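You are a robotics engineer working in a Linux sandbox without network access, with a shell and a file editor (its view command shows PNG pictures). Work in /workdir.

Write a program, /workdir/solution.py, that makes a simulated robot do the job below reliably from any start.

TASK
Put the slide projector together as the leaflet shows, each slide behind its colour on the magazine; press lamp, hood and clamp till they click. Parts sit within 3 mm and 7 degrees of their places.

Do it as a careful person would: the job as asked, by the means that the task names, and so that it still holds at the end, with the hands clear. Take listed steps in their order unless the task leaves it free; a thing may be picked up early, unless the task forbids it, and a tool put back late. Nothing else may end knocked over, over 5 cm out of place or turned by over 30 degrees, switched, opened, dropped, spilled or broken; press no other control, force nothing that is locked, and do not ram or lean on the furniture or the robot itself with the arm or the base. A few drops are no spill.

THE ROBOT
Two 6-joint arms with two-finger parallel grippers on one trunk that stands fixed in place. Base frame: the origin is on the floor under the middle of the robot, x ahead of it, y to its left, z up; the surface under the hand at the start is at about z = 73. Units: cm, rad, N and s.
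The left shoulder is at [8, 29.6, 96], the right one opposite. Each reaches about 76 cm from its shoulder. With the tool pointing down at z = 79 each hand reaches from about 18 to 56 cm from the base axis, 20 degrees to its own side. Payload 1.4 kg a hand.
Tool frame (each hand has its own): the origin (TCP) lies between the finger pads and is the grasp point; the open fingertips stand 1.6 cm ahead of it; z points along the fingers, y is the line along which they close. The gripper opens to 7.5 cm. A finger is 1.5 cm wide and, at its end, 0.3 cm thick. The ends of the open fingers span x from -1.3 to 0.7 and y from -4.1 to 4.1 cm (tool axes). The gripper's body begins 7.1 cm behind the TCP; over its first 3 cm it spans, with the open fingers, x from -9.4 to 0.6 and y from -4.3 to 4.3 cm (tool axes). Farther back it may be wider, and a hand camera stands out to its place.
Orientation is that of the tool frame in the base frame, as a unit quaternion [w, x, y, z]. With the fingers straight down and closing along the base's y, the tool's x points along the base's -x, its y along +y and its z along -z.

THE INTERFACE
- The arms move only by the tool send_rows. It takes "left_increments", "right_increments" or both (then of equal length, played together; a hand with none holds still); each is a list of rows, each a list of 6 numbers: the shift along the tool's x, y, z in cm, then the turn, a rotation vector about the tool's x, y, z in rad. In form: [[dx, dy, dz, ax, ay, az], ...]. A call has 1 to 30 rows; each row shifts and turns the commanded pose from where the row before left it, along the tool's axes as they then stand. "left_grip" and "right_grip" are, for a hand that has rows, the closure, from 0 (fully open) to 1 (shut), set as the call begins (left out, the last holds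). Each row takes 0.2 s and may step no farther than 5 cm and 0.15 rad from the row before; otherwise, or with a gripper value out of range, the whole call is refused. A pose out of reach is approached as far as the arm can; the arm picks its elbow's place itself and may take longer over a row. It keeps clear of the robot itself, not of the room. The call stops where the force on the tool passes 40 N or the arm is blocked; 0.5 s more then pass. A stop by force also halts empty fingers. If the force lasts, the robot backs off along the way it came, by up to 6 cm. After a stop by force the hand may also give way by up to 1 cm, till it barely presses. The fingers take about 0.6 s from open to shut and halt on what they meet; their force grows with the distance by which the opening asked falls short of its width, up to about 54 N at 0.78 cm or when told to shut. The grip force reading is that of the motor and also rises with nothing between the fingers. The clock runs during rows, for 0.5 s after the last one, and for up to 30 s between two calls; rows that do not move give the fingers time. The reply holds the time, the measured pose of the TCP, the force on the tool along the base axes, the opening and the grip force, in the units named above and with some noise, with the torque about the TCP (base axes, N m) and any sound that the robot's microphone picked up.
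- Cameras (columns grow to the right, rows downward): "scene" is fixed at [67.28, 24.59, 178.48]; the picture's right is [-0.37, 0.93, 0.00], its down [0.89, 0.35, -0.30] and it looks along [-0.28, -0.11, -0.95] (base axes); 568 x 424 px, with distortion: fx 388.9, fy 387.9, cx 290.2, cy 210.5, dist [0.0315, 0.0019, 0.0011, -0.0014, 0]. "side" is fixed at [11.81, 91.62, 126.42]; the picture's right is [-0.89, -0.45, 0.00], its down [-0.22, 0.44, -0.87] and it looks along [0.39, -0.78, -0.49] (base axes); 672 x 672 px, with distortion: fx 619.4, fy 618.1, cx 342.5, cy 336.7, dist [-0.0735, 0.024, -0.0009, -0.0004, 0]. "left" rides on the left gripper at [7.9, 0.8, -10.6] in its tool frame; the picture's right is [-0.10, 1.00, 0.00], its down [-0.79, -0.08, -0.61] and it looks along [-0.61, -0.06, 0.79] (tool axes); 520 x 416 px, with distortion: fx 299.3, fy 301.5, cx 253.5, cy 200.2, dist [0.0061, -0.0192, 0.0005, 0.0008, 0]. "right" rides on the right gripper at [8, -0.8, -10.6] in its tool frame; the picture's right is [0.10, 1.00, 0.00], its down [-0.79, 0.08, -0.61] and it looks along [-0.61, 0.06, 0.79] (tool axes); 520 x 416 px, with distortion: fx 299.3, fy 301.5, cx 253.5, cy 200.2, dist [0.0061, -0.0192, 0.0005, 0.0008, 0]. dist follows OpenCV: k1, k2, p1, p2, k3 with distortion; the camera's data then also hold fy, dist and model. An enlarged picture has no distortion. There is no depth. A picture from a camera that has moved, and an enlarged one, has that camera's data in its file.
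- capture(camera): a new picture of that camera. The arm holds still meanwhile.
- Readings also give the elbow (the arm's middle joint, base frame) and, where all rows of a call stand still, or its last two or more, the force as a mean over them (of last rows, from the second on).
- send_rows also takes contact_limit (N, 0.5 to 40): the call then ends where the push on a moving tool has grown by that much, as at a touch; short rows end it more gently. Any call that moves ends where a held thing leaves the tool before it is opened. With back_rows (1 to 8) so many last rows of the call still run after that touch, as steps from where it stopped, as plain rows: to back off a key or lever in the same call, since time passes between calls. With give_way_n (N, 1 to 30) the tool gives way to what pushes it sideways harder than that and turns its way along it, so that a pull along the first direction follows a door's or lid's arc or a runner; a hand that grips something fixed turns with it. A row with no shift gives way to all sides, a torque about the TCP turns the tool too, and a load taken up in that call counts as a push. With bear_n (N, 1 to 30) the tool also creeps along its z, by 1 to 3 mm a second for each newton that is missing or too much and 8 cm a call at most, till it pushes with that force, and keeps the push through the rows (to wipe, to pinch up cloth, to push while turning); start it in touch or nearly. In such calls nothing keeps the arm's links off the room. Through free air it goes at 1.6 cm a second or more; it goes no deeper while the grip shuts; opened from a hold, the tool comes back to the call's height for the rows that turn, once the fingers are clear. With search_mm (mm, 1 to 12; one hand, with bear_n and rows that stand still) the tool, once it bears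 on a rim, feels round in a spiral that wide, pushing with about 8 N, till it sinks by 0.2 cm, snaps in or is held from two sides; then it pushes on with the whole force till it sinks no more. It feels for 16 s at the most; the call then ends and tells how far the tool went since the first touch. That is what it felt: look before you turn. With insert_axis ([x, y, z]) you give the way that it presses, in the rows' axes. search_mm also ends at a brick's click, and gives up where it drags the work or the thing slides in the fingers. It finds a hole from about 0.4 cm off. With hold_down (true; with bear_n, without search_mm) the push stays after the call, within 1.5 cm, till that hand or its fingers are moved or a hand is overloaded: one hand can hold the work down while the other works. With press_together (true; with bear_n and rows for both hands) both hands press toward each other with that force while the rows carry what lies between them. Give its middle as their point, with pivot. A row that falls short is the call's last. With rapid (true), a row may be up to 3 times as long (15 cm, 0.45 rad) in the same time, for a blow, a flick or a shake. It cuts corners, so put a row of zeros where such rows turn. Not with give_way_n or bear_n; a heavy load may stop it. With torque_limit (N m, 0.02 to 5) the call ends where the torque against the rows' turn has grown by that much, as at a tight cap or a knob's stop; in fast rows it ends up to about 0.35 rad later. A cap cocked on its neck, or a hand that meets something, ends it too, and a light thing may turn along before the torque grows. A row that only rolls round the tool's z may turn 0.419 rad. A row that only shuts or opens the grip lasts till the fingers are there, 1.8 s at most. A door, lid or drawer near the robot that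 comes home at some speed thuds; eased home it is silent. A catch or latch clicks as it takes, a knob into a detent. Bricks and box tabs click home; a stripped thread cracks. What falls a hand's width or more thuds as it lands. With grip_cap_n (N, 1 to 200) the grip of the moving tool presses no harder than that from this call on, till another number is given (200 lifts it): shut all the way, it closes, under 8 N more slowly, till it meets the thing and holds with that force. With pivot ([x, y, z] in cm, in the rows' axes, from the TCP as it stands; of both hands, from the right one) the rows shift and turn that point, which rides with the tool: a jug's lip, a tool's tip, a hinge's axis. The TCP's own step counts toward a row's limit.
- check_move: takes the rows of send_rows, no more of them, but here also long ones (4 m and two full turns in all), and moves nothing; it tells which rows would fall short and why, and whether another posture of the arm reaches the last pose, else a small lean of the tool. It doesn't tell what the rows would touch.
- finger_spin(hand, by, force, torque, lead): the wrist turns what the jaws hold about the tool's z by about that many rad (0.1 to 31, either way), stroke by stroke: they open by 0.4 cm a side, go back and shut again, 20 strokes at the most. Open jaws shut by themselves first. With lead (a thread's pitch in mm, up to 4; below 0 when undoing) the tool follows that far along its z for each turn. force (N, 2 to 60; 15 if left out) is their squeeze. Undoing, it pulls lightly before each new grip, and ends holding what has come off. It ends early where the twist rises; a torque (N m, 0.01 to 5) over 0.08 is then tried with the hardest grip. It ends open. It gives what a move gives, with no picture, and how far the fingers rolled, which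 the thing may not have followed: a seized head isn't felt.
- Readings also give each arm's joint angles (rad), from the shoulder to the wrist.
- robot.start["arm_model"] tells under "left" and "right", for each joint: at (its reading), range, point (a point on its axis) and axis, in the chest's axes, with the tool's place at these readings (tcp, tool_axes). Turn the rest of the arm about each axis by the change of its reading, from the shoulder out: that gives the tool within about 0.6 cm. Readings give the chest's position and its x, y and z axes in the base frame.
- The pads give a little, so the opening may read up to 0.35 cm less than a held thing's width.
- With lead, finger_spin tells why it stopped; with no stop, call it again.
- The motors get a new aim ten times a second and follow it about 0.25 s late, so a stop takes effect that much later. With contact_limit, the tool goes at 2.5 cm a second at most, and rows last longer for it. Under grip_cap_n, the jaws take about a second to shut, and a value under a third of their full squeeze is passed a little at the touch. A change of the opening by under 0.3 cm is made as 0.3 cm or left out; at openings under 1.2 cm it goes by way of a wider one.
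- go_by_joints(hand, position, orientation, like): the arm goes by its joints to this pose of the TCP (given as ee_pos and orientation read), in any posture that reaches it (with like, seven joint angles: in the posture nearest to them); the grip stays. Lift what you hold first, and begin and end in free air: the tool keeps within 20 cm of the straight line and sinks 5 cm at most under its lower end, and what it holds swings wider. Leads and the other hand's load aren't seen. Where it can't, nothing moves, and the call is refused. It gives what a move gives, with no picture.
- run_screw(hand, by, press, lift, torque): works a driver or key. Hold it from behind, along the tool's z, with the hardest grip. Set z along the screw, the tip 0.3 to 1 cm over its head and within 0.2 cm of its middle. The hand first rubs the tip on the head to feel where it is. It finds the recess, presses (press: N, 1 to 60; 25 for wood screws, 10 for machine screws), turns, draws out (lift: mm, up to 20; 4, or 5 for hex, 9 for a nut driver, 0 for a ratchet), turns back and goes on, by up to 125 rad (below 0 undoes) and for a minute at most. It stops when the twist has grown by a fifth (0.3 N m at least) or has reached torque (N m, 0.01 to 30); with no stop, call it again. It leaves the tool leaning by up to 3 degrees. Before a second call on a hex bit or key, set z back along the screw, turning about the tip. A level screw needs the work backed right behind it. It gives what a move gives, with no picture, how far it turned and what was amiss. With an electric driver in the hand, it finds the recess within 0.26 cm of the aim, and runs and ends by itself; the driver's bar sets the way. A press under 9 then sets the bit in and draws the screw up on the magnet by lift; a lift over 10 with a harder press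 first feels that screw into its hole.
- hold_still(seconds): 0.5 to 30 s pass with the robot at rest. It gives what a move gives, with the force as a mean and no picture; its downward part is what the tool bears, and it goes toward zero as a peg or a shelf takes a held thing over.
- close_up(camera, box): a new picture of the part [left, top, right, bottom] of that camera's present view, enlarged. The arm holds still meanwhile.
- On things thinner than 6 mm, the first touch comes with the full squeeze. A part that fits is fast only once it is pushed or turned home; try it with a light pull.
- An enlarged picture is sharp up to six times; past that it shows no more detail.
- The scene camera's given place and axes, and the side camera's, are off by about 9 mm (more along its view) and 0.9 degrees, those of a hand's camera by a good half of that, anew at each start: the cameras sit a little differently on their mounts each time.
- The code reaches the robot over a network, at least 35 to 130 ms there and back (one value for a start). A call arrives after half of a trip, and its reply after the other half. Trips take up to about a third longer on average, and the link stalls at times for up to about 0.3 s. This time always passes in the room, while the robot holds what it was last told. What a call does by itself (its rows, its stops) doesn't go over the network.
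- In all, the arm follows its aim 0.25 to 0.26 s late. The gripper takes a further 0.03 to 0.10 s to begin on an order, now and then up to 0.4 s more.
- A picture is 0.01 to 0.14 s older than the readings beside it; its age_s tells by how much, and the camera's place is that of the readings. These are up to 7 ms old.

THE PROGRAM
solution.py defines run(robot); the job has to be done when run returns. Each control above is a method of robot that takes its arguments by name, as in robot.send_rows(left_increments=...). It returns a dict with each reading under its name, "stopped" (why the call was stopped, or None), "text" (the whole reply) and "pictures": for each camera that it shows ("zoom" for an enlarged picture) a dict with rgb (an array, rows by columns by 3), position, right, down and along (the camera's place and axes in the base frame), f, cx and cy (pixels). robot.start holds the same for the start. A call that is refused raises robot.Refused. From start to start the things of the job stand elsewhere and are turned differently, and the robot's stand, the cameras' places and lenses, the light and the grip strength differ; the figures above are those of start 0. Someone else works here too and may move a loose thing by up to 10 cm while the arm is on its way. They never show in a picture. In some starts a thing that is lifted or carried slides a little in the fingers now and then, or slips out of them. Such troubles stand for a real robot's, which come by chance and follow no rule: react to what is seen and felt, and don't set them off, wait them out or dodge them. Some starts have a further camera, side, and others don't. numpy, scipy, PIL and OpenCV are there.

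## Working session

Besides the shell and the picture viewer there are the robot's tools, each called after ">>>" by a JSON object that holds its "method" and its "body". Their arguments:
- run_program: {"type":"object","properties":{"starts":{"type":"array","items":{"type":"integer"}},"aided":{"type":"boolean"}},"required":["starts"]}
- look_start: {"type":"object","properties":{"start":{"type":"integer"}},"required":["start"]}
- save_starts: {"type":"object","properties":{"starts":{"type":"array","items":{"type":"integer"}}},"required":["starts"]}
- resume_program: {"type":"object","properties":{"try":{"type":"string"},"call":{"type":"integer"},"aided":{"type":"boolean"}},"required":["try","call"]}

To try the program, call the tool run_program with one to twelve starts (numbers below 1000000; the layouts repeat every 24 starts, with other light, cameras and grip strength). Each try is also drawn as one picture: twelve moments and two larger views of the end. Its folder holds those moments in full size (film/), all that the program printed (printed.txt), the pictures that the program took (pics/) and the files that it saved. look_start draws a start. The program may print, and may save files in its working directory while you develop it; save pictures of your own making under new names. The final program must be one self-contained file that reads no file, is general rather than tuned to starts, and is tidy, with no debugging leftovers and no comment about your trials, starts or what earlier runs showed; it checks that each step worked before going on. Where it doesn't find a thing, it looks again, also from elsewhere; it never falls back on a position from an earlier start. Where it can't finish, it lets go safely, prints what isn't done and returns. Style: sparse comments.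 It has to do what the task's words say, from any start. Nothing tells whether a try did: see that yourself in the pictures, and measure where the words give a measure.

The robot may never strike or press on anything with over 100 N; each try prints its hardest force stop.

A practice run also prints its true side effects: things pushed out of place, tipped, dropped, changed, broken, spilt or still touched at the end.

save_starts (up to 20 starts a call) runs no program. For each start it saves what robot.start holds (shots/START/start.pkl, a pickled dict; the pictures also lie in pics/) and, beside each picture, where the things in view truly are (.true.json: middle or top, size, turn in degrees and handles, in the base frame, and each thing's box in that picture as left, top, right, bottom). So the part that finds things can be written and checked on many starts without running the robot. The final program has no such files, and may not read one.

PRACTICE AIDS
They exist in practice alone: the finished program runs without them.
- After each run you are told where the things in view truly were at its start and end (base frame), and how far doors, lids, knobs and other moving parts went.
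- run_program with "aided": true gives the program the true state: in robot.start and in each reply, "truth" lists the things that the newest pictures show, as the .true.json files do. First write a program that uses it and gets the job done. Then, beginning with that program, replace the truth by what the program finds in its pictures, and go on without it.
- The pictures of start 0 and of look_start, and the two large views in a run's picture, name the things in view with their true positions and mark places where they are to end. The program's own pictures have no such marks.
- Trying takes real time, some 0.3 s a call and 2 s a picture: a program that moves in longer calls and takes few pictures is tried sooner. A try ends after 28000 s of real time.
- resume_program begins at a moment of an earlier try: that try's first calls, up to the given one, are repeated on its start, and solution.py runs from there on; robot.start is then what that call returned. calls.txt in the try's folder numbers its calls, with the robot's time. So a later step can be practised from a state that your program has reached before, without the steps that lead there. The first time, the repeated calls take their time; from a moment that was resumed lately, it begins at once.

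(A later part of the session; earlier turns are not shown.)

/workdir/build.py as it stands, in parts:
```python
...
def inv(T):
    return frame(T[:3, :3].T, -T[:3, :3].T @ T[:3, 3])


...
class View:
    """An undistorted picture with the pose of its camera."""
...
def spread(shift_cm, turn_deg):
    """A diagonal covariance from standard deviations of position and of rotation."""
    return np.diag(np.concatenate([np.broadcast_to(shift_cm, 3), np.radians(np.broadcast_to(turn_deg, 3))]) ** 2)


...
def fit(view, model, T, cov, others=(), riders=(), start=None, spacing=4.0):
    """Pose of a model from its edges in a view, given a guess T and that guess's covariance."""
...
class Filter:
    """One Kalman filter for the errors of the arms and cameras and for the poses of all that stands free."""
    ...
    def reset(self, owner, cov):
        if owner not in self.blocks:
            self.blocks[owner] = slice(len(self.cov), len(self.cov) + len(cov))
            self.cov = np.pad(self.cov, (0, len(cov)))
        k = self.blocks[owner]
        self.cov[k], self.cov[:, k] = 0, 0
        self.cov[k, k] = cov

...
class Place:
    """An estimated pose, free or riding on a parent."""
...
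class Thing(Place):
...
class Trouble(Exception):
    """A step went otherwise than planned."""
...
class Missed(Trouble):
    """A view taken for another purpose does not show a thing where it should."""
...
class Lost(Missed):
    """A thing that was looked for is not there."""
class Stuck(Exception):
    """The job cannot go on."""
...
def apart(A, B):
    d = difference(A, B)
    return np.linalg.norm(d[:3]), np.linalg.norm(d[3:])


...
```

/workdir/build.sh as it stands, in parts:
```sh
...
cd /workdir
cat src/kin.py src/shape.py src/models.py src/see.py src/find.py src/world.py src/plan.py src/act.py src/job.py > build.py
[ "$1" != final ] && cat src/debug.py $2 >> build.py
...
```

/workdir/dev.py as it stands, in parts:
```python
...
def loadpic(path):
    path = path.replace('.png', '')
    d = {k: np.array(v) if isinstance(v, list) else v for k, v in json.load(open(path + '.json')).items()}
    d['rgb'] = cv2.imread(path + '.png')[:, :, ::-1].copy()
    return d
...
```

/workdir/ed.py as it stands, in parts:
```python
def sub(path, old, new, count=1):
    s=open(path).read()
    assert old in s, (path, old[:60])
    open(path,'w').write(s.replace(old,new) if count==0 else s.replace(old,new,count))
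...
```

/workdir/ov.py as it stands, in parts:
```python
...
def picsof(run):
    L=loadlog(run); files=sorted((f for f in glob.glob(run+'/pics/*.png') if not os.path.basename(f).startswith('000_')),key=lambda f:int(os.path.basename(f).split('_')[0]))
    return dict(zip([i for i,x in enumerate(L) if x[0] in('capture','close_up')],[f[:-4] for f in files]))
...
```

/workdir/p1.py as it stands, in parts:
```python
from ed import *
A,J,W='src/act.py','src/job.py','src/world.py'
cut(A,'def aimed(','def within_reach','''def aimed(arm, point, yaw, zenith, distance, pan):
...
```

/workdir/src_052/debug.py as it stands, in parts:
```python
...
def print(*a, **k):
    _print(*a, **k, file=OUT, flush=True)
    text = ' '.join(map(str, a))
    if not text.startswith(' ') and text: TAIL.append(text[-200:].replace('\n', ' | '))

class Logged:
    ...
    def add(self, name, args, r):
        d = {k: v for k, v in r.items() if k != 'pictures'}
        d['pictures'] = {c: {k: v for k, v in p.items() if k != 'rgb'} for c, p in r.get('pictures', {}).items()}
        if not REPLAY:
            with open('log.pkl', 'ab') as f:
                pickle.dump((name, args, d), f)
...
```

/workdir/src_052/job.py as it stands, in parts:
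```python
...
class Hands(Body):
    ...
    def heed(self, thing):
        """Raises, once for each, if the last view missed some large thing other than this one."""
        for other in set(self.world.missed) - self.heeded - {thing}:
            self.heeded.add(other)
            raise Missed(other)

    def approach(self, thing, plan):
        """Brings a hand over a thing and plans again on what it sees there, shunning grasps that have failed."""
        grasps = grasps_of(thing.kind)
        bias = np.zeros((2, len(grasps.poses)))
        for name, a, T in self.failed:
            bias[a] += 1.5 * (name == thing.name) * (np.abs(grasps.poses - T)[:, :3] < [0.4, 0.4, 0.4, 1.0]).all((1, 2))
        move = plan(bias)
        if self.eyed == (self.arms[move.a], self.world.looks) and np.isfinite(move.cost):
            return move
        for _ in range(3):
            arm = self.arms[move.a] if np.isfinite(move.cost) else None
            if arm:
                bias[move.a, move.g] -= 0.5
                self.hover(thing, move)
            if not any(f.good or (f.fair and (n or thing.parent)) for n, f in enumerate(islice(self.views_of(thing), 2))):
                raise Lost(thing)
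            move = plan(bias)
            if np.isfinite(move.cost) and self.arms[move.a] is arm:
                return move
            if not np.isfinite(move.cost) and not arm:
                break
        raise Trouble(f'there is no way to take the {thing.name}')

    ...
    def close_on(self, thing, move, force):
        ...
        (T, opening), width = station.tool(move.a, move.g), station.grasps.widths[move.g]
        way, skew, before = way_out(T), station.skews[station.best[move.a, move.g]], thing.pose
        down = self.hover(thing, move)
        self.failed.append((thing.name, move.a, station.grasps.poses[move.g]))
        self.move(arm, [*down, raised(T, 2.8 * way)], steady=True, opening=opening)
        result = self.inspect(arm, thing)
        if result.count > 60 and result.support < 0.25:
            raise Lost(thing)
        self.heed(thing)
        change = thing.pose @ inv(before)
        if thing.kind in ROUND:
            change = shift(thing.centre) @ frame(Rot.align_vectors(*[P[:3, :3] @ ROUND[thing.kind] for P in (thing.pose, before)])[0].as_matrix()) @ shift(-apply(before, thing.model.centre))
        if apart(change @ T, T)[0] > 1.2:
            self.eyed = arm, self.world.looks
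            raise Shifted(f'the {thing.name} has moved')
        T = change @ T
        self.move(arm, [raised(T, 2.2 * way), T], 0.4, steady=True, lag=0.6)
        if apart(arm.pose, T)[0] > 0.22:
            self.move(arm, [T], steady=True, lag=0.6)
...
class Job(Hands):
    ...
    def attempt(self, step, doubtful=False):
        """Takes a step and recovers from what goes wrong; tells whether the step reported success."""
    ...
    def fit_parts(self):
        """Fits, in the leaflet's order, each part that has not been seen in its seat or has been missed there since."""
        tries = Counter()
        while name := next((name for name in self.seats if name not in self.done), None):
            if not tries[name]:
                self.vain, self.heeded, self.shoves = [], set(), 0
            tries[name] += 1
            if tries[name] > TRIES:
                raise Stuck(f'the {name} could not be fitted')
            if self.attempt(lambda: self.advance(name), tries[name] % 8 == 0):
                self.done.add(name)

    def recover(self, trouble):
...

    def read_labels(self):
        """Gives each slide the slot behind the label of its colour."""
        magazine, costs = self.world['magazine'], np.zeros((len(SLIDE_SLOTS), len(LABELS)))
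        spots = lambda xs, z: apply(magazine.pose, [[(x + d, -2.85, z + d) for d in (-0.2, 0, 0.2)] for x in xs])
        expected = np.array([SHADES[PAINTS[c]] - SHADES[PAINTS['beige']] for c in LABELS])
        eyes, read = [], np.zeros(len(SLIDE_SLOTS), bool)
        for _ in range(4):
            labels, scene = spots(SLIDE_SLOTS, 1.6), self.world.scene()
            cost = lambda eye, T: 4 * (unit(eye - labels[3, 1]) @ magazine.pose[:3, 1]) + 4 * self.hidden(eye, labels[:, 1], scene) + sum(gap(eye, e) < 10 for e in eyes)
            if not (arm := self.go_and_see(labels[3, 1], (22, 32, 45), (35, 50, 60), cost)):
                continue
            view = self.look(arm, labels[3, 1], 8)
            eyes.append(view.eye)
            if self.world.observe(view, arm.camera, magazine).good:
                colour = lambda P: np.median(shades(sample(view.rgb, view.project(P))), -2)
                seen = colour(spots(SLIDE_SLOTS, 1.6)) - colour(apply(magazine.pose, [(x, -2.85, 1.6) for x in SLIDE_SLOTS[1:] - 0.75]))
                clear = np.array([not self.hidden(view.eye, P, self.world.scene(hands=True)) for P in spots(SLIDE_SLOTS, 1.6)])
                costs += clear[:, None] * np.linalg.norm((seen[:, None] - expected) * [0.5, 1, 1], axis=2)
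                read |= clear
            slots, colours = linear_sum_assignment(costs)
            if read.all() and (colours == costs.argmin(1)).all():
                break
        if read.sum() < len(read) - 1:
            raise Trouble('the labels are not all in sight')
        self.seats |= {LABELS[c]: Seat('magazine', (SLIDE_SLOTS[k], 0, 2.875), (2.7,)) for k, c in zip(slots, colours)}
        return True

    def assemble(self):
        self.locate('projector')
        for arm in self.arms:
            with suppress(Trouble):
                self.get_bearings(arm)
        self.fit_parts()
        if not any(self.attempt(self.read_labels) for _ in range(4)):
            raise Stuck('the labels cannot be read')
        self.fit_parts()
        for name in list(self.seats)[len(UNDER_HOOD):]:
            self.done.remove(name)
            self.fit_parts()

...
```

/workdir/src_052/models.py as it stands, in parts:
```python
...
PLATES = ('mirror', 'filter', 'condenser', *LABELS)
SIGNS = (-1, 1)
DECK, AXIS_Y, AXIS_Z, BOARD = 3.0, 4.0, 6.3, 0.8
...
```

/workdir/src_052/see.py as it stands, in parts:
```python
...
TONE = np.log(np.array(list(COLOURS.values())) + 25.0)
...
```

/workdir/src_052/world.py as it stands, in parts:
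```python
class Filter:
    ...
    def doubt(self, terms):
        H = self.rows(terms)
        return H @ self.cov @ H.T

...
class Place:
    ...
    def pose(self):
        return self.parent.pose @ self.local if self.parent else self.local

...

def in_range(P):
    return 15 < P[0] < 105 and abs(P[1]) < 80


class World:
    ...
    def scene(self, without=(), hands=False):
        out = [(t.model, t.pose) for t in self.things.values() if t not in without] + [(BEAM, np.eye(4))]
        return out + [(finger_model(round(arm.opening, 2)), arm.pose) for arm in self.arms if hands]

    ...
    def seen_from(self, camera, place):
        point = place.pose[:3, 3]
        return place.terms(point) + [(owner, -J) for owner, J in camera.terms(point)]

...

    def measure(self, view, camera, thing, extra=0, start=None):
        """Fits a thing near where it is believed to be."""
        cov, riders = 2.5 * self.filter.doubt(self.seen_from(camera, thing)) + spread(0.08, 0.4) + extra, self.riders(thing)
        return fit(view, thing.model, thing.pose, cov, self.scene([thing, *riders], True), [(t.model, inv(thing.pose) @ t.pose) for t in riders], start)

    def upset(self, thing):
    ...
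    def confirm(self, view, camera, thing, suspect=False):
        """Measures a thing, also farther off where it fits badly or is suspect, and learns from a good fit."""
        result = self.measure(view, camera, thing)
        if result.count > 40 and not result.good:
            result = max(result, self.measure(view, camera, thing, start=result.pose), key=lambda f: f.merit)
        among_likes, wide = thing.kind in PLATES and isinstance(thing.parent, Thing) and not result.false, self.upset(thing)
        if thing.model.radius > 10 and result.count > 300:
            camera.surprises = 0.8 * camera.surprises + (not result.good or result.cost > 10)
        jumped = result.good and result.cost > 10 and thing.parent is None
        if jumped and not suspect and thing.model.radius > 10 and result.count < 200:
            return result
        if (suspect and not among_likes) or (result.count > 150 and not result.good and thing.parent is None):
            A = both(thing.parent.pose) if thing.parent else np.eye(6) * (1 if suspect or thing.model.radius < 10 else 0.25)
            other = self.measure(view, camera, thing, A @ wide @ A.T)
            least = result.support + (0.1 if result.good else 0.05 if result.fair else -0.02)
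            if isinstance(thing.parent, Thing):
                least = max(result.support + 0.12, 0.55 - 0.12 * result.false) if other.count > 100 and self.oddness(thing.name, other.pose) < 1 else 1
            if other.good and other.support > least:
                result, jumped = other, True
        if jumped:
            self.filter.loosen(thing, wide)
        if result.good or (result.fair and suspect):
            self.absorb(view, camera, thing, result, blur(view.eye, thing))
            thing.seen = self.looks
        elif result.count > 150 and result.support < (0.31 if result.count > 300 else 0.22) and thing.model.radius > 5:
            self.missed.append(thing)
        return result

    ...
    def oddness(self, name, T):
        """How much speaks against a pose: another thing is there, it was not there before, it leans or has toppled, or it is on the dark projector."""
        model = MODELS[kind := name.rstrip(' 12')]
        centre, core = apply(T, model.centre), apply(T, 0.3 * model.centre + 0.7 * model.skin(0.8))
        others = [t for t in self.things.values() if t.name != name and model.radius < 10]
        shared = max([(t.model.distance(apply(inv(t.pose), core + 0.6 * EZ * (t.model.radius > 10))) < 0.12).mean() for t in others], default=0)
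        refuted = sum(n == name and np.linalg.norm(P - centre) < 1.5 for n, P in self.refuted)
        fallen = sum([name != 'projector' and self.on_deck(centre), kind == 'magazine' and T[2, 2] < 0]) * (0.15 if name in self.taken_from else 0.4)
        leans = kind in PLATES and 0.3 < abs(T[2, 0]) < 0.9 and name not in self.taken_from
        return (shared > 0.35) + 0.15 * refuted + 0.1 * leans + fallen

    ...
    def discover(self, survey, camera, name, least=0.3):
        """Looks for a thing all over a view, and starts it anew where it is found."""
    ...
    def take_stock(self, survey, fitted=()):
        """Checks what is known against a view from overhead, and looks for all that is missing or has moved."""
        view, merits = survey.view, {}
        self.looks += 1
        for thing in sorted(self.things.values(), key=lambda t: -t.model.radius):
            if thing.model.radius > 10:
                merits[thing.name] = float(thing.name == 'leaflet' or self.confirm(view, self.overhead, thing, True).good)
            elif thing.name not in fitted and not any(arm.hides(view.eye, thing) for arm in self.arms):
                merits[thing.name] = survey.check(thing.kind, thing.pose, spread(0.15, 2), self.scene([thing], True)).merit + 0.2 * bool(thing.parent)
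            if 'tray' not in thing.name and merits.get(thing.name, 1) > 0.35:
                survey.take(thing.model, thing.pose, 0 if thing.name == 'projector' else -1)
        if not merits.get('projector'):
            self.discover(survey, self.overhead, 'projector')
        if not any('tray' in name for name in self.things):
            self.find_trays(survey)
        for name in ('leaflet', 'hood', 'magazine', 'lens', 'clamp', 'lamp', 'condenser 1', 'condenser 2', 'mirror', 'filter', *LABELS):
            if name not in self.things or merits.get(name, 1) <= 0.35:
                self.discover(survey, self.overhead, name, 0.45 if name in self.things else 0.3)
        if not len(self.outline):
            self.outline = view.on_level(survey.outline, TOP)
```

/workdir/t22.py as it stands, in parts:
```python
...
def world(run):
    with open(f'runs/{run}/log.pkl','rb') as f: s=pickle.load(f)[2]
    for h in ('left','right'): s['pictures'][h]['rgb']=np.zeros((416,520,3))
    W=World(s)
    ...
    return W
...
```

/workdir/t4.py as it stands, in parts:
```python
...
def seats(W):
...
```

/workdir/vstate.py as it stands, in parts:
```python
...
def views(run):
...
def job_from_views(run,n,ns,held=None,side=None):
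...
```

```bash
cd /workdir && export OMP_NUM_THREADS=1 OPENBLAS_NUM_THREADS=1 && python - <<'E'
from ed import *
sub('src/models.py',"SIGNS = (-1, 1)","LONG = ('hood', 'lens', 'magazine')\nSIGNS = (-1, 1)")
sub('src/world.py','''def in_range(P):''','''def lengthwise(T):
    return spread([0.3, 0.3, 0.2], 3) + np.pad(9 * np.outer(T[:3, 0], T[:3, 0]), (0, 3))


def in_range(P):''')
sub('src/world.py','''    def measure(self, view, camera, thing, extra=0, start=None):
        """Fits a thing near where it is believed to be."""
        cov, riders = 2.5 * self.filter.doubt(self.seen_from(camera, thing)) + spread(0.08, 0.4) + extra, self.riders(thing)
        return fit(view, thing.model, thing.pose, cov, self.scene([thing, *riders], True), [(t.model, inv(thing.pose) @ t.pose) for t in riders], start)
''','''    def measure(self, view, camera, thing, extra=0, start=None, near=None):
        """Fits a thing near where it is believed to be, or near some other pose."""
        cov, riders = 2.5 * self.filter.doubt(self.seen_from(camera, thing)) + spread(0.08, 0.4) + extra, self.riders(thing)
        carried = [(t.model, inv(thing.pose) @ t.pose) for t in riders]
        return fit(view, thing.model, thing.pose if near is None else near, cov, self.scene([thing, *riders], True), carried, start)

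    def best_along(self, view, camera, thing, result):
        """Most edges of a long part still fit when it has shifted lengthwise, so clearly better fits are sought along its axis."""
        other = self.measure(view, camera, thing, lengthwise(result.pose), near=result.pose)
        better = other.good and other.count > 100 and other.support > result.support + 0.04 and apart(other.pose, result.pose)[0] > 0.9
        return self.best_along(view, camera, thing, other) if better else result
''')
sub('src/world.py','''                result, jumped = other, True
        if jumped:
''','''                result, jumped = other, True
        if suspect and thing.kind in LONG and (other := self.best_along(view, camera, thing, result)) is not result:
            result, jumped, wide = other, True, wide + lengthwise(thing.local)
        if jumped:
''')
sub('src/world.py','''self.scene([thing], True)).merit + 0.2 * bool(thing.parent)
''','''self.scene([thing], True)).merit + 0.2 * bool(thing.parent)
                if thing.kind in LONG and not thing.parent and merits[thing.name] > 0.35:
                    self.discover(survey, self.overhead, thing.name, merits[thing.name] + 0.1)
''')
sub('src/world.py',"np.linalg.norm(P - centre) < 1.5 for n, P","np.linalg.norm(P - centre) < 0.42 * model.radius for n, P")
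sub('src/job.py','''    def approach(self, thing, plan):''','''    def heed_jump(self, thing, before):
        """Raises, once, if a long part has just been seen far from where it was, so that it is sought as a whole."""
        if thing.kind in LONG and thing not in self.heeded and apart(thing.pose, before)[0] > 1.2:
            self.heeded.add(thing)
            raise Missed(thing)

    def approach(self, thing, plan):''')
sub('src/job.py','''            arm = self.arms[move.a] if np.isfinite(move.cost) else None
''','''            arm, before = self.arms[move.a] if np.isfinite(move.cost) else None, thing.pose
''')
sub('src/job.py','''                raise Lost(thing)
            move = plan(bias)
''','''                raise Lost(thing)
            self.heed_jump(thing, before)
            move = plan(bias)
''')
sub('src/job.py','''        self.heed(thing)
        change = ''','''        self.heed(thing)
        self.heed_jump(thing, before)
        change = ''')
sub('src/job.py','''    def read_labels(self):
        """Gives each slide the slot behind the label of its colour."""''','''    def read_labels(self, strict):
        """Gives each slide the slot behind the label of its colour; if strict, doubts the magazine's place unless all colours are there."""''')
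sub('src/job.py','''                break
        if read.sum() < len(read) - 1:
            raise Trouble('the labels are not all in sight')
''','''                break
        if read.sum() < len(read) - 1:
            raise Trouble('the labels are not all in sight')
        if strict and (colours != costs.argmin(1))[read].any():
            raise Lost(magazine)
''')
sub('src/job.py','''        self.fit_parts()
        if not any(self.attempt(self.read_labels) for _ in range(4)):
            raise Stuck('the labels cannot be read')
''','''        for strict in (True, False, False, False):
            self.fit_parts()
            if self.attempt(lambda: self.read_labels(strict)):
                break
        else:
            raise Stuck('the labels cannot be read')
''')
sub('src/job.py','''                raise Stuck(f'the {name} could not be fitted')
''','''                raise Stuck(f'the {name} could not be fitted')
            if tries[name] % 5 == 0:
                self.done.discard(self.seats[name].holder)
''')
E
grep -n "read_labels\|confirm\|measure" src/debug.py | cut -c1-200
(python t65.py magazine loose,seated runs/049_* > v/t65_a.txt 2>&1 &); python t65.py hood,lens loose runs/049_*; sleep 25; cat v/t65_a.txt
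```

```text
45:_confirm = World.confirm
46:def confirm(self, view, camera, thing, suspect=False):
48:    r = _confirm(self, view, camera, thing, suspect)
52:World.confirm = confirm
90:traced(Job, 'read_labels', lambda self: '  labels', lambda self, out: f'  labels {list(self.seats)[9:]}')
hood loose 0: 20/0/0/0 | 1.5: 20/0/0/0 | 2.3: 20/0/0/0 | 3: 19/0/1/0 | 4.3: 19/0/0/1 | 6: 18/1/0/1
lens loose 0: 20/0/0/0 | 1.5: 20/0/0/0 | 2.3: 17/0/0/3 | 3: 17/1/0/2 | 4.3: 15/5/0/0 | 6: 10/8/1/1
ok/no/fair-wrong/good-wrong 91s
```

```bash
cd /workdir && export OMP_NUM_THREADS=1 OPENBLAS_NUM_THREADS=1 && cat v/t65_a.txt; sed -i "s/traced(Job, 'read_labels', lambda self: '  labels', lambda self, out:/traced(Job, 'read_labels', lambda self, *a: '  labels', lambda self, out, *a:/" src/debug.py; grep -n "def traced" -A10 src/debug.py | cut -c1-160; cat > t69.py <<'E'
# gains of false lengthwise fits over all focus views of whole runs
from lib import *
from vstate import *
from ov import picsof
total=0
for run in sys.argv[1:]:
    run=run.split('/')[-1]; text=open(f'runs/{run}/trace.txt').read(); V={v[0]:v for v in views(run)}; PIC=picsof('runs/'+run); job=job_from_views(run,0,globals()); W=job.world
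    for n,name in re.findall(r'\n    @(\d+) \w+ .*\*(hood|lens|magazine)',text):
        n=int(n); _,pose,things,arms=V[n]; W.things={k:Thing(k,T) for k,T in things.items()}; t=W[name]
        for a,(T,op) in zip(W.arms,arms): a.pose,a.opening=T,op
        W.filter=Filter(); cam=Place(pose); W.filter.reset(cam,spread(0.12,0.35)); W.filter.reset(t,spread(.06,.7)); view=View(loadpic(PIC[n]),pose)
        r=W.measure(view,cam,t); o=W.measure(view,cam,t,lengthwise(r.pose),near=r.pose); total+=1
        if apart(o.pose,r.pose)[0]>0.9 and o.good and o.support>r.support: print(run,n,name,f'{r.support:.2f}/{r.count} -> {o.support:.2f}/{o.count} d={apart(o.pose,r.pose)[0]:.1f}',flush=True)
print(total)
E
(python t69.py runs/049_* runs/047_* > v/t69_a.txt 2>&1 &); python t69.py runs/050_* runs/041_*; sleep 20; cat v/t69_a.txt; for r in runs/0{47,49,50,41}_*; do awk '/^  labels$/{f=1;n=0;next} /^  labels \[/{printf "%d ", n; f=0} f&&/^    @/{n++}' $r/trace.txt; done
```

```text
magazine loose 0: 20/0/0/0 | 1.5: 20/0/0/0 | 2.3: 20/0/0/0 | 3: 20/0/0/0 | 4.3: 18/0/0/2 | 6: 15/1/0/4
magazine seated 0: 20/0/0/0 | 1.5: 20/0/0/0 | 2.3: 20/0/0/0 | 3: 20/0/0/0 | 4.3: 18/0/0/2 | 6: 13/1/0/6
ok/no/fair-wrong/good-wrong 120s
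35:def traced(cls, name, show, after=None):
36-    plain = getattr(cls, name)
37-    def wrapper(self, *a, **k):
38-        text = show(self, *a, **k)
39-        if text: print(text)
40-        out = plain(self, *a, **k)
41-        if after: print(after(self, out, *a, **k))
42-        return out
43-    setattr(cls, name, wrapper)
44-
45-_confirm = World.confirm
928
047_start1042 713 hood 0.41/279 -> 0.49/286 d=1.6
980
1 1 1 1 1 1 1 1 1 1 1 1 1 1 1 1 1 1 1 1 1 1 1 1 1 1 1 1 1 1 1 1 1 1 1 1 1 1 
```

```bash
cd /workdir; ls; cat build.sh; head -20 src/kin.py; head -12 src/see.py
```

```text
all24.sh
b1.py
b2.py
b3.py
ba.py
brief.sh
build.py
build.sh
cams.pkl
chk.py
col.py
d1.py
d2.py
dev.py
e1.py
e2.py
e3.py
e4.py
e5.py
e6.py
e7.py
e9.py
ed.py
exp_head.py
fk1.py
fk2.py
layout.txt
lib.py
m_clamp.py
m_fing.py
m_hood.py
m_lamp.py
m_parts.py
m_proj.py
m_tray.py
m_win.py
maps.py
mb.py
mont.py
ok.py
ov.py
p.py
p1.py
p2.py
parts1.pkl
pics
proj1.pkl
r1.py
replay.py
resume.py
runs
sheet.py
shots
solution.py
src
src_039
src_040
src_041
src_042
src_049
src_052
src_v1
start0
stockov.py
t1.py
t10.py
t11.py
t12.py
t13.py
t14.py
t15.py
t16.py
t17.py
t18.py
t19.py
t2.py
t20.py
t21.py
t22.py
t23.py
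t24.py
t25.py
t26.py
t27.py
t28.py
t29.py
t3.py
t30.py
t31.py
t32.py
t33.py
t34.py
t35.py
t36.py
t37.py
t38.py
t39.py
t4.py
t40.py
t41.py
t42.py
t43.py
t44.py
t45.py
t46.py
t47.py
t48.py
t49.py
t5.py
t50.py
t51.py
t52.py
t53.py
t54.py
t55.py
t56.py
t57.py
t58.py
t59.py
t6.py
t60.py
t61.py
t62.py
t63.py
t64.py
t65.py
t66.py
t67.py
t68.py
t69.py
t7.py
t8.py
t9.py
tr.sh
tt.sh
v
vstate.py
x.py
zoomov.py
#!/bin/bash
# build.sh [dev|final] [extra file]
cd /workdir
cat src/kin.py src/shape.py src/models.py src/see.py src/find.py src/world.py src/plan.py src/act.py src/job.py > build.py
[ "$1" != final ] && cat src/debug.py $2 >> build.py
python -c "import ast;ast.parse(open('/workdir/build.py').read())" && cp build.py solution.py && wc -l solution.py
import re
from collections import Counter
from contextlib import suppress
from functools import lru_cache
from itertools import islice, product

import numpy as np
from scipy.spatial import ConvexHull
from scipy.spatial.transform import Rotation as Rot

EX, EY, EZ = np.eye(3)
TOP = 73.0


def unit(v):
    v = np.asarray(v, float)
    return v / np.linalg.norm(v, axis=-1, keepdims=True)


def rot(axis, angle=1.0):


import cv2
from numpy.lib.stride_tricks import sliding_window_view
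from scipy.optimize import linear_sum_assignment

TONE = np.log(np.array(list(COLOURS.values())) + 25.0)
VAGUE = np.isin(list(COLOURS), ('unknown', 'glass', 'steel'))


def moved(T, delta):
    """T shifted by delta[:3] and turned about its own origin by delta[3:], both in the base's axes."""
```

```bash
cd /workdir; python - <<'E'
from ed import sub
sub('src/see.py',"""

import cv2
from numpy.lib.stride_tricks import sliding_window_view
from scipy.optimize import linear_sum_assignment

TONE""","""

TONE""")
sub('src/kin.py',"""import numpy as np
from scipy.spatial import ConvexHull
""","""import cv2
import numpy as np
from numpy.lib.stride_tricks import sliding_window_view
from scipy.optimize import linear_sum_assignment
from scipy.spatial import ConvexHull
""")
E
grep -n "^import\|^from" src/*.py; ./build.sh dev; diff -r src src_052 | head -250
```

```text
src/debug.py:4:import pickle, time, traceback
src/exp_base.py:2:import pickle, time
src/kin.py:1:import re
src/kin.py:2:from collections import Counter
src/kin.py:3:from contextlib import suppress
src/kin.py:4:from functools import lru_cache
src/kin.py:5:from itertools import islice, product
src/kin.py:7:import cv2
src/kin.py:8:import numpy as np
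src/kin.py:9:from numpy.lib.stride_tricks import sliding_window_view
src/kin.py:10:from scipy.optimize import linear_sum_assignment
src/kin.py:11:from scipy.spatial import ConvexHull
src/kin.py:12:from scipy.spatial.transform import Rotation as Rot
2789 solution.py
diff -r src/debug.py src_052/debug.py
90c90
< traced(Job, 'read_labels', lambda self, *a: '  labels', lambda self, out, *a: f'  labels {list(self.seats)[9:]}')
---
> traced(Job, 'read_labels', lambda self: '  labels', lambda self, out: f'  labels {list(self.seats)[9:]}')
diff -r src/job.py src_052/job.py
62,67d61
<     def heed_jump(self, thing, before):
<         """Raises, once, if a long part has just been seen far from where it was, so that it is sought as a whole."""
<         if thing.kind in LONG and thing not in self.heeded and apart(thing.pose, before)[0] > 1.2:
<             self.heeded.add(thing)
<             raise Missed(thing)
< 
78c72
<             arm, before = self.arms[move.a] if np.isfinite(move.cost) else None, thing.pose
---
>             arm = self.arms[move.a] if np.isfinite(move.cost) else None
84d77
<             self.heed_jump(thing, before)
115d107
<         self.heed_jump(thing, before)
448,449d439
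<             if tries[name] % 5 == 0:
<                 self.done.discard(self.seats[name].holder)
469,470c459,460
<     def read_labels(self, strict):
<         """Gives each slide the slot behind the label of its colour; if strict, doubts the magazine's place unless all colours are there."""
---
>     def read_labels(self):
>         """Gives each slide the slot behind the label of its colour."""
493,494d482
<         if strict and (colours != costs.argmin(1))[read].any():
<             raise Lost(magazine)
503,507c491,492
<         for strict in (True, False, False, False):
<             self.fit_parts()
<             if self.attempt(lambda: self.read_labels(strict)):
<                 break
<         else:
---
>         self.fit_parts()
>         if not any(self.attempt(self.read_labels) for _ in range(4)):
diff -r src/kin.py src_052/kin.py
7d6
< import cv2
9,10d7
< from numpy.lib.stride_tricks import sliding_window_view
< from scipy.optimize import linear_sum_assignment
diff -r src/models.py src_052/models.py
13d12
< LONG = ('hood', 'lens', 'magazine')
diff -r src/see.py src_052/see.py
2a3,6
> import cv2
> from numpy.lib.stride_tricks import sliding_window_view
> from scipy.optimize import linear_sum_assignment
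> 
diff -r src/world.py src_052/world.py
171,174d170
< def lengthwise(T):
<     return spread([0.3, 0.3, 0.2], 3) + np.pad(9 * np.outer(T[:3, 0], T[:3, 0]), (0, 3))
< 
< 
238,239c234,235
<     def measure(self, view, camera, thing, extra=0, start=None, near=None):
<         """Fits a thing near where it is believed to be, or near some other pose."""
---
>     def measure(self, view, camera, thing, extra=0, start=None):
>         """Fits a thing near where it is believed to be."""
241,248c237
<         carried = [(t.model, inv(thing.pose) @ t.pose) for t in riders]
<         return fit(view, thing.model, thing.pose if near is None else near, cov, self.scene([thing, *riders], True), carried, start)
< 
<     def best_along(self, view, camera, thing, result):
<         """Most edges of a long part still fit when it has shifted lengthwise, so clearly better fits are sought along its axis."""
<         other = self.measure(view, camera, thing, lengthwise(result.pose), near=result.pose)
<         better = other.good and other.count > 100 and other.support > result.support + 0.04 and apart(other.pose, result.pose)[0] > 0.9
<         return self.best_along(view, camera, thing, other) if better else result
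---
>         return fit(view, thing.model, thing.pose, cov, self.scene([thing, *riders], True), [(t.model, inv(thing.pose) @ t.pose) for t in riders], start)
279,280d267
<         if suspect and thing.kind in LONG and (other := self.best_along(view, camera, thing, result)) is not result:
<             result, jumped, wide = other, True, wide + lengthwise(thing.local)
339c326
<         refuted = sum(n == name and np.linalg.norm(P - centre) < 0.42 * model.radius for n, P in self.refuted)
---
>         refuted = sum(n == name and np.linalg.norm(P - centre) < 1.5 for n, P in self.refuted)
405,406d391
<                 if thing.kind in LONG and not thing.parent and merits[thing.name] > 0.35:
<                     self.discover(survey, self.overhead, thing.name, merits[thing.name] + 0.1)
```

```bash
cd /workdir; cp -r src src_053
```

```text
(no output)
```

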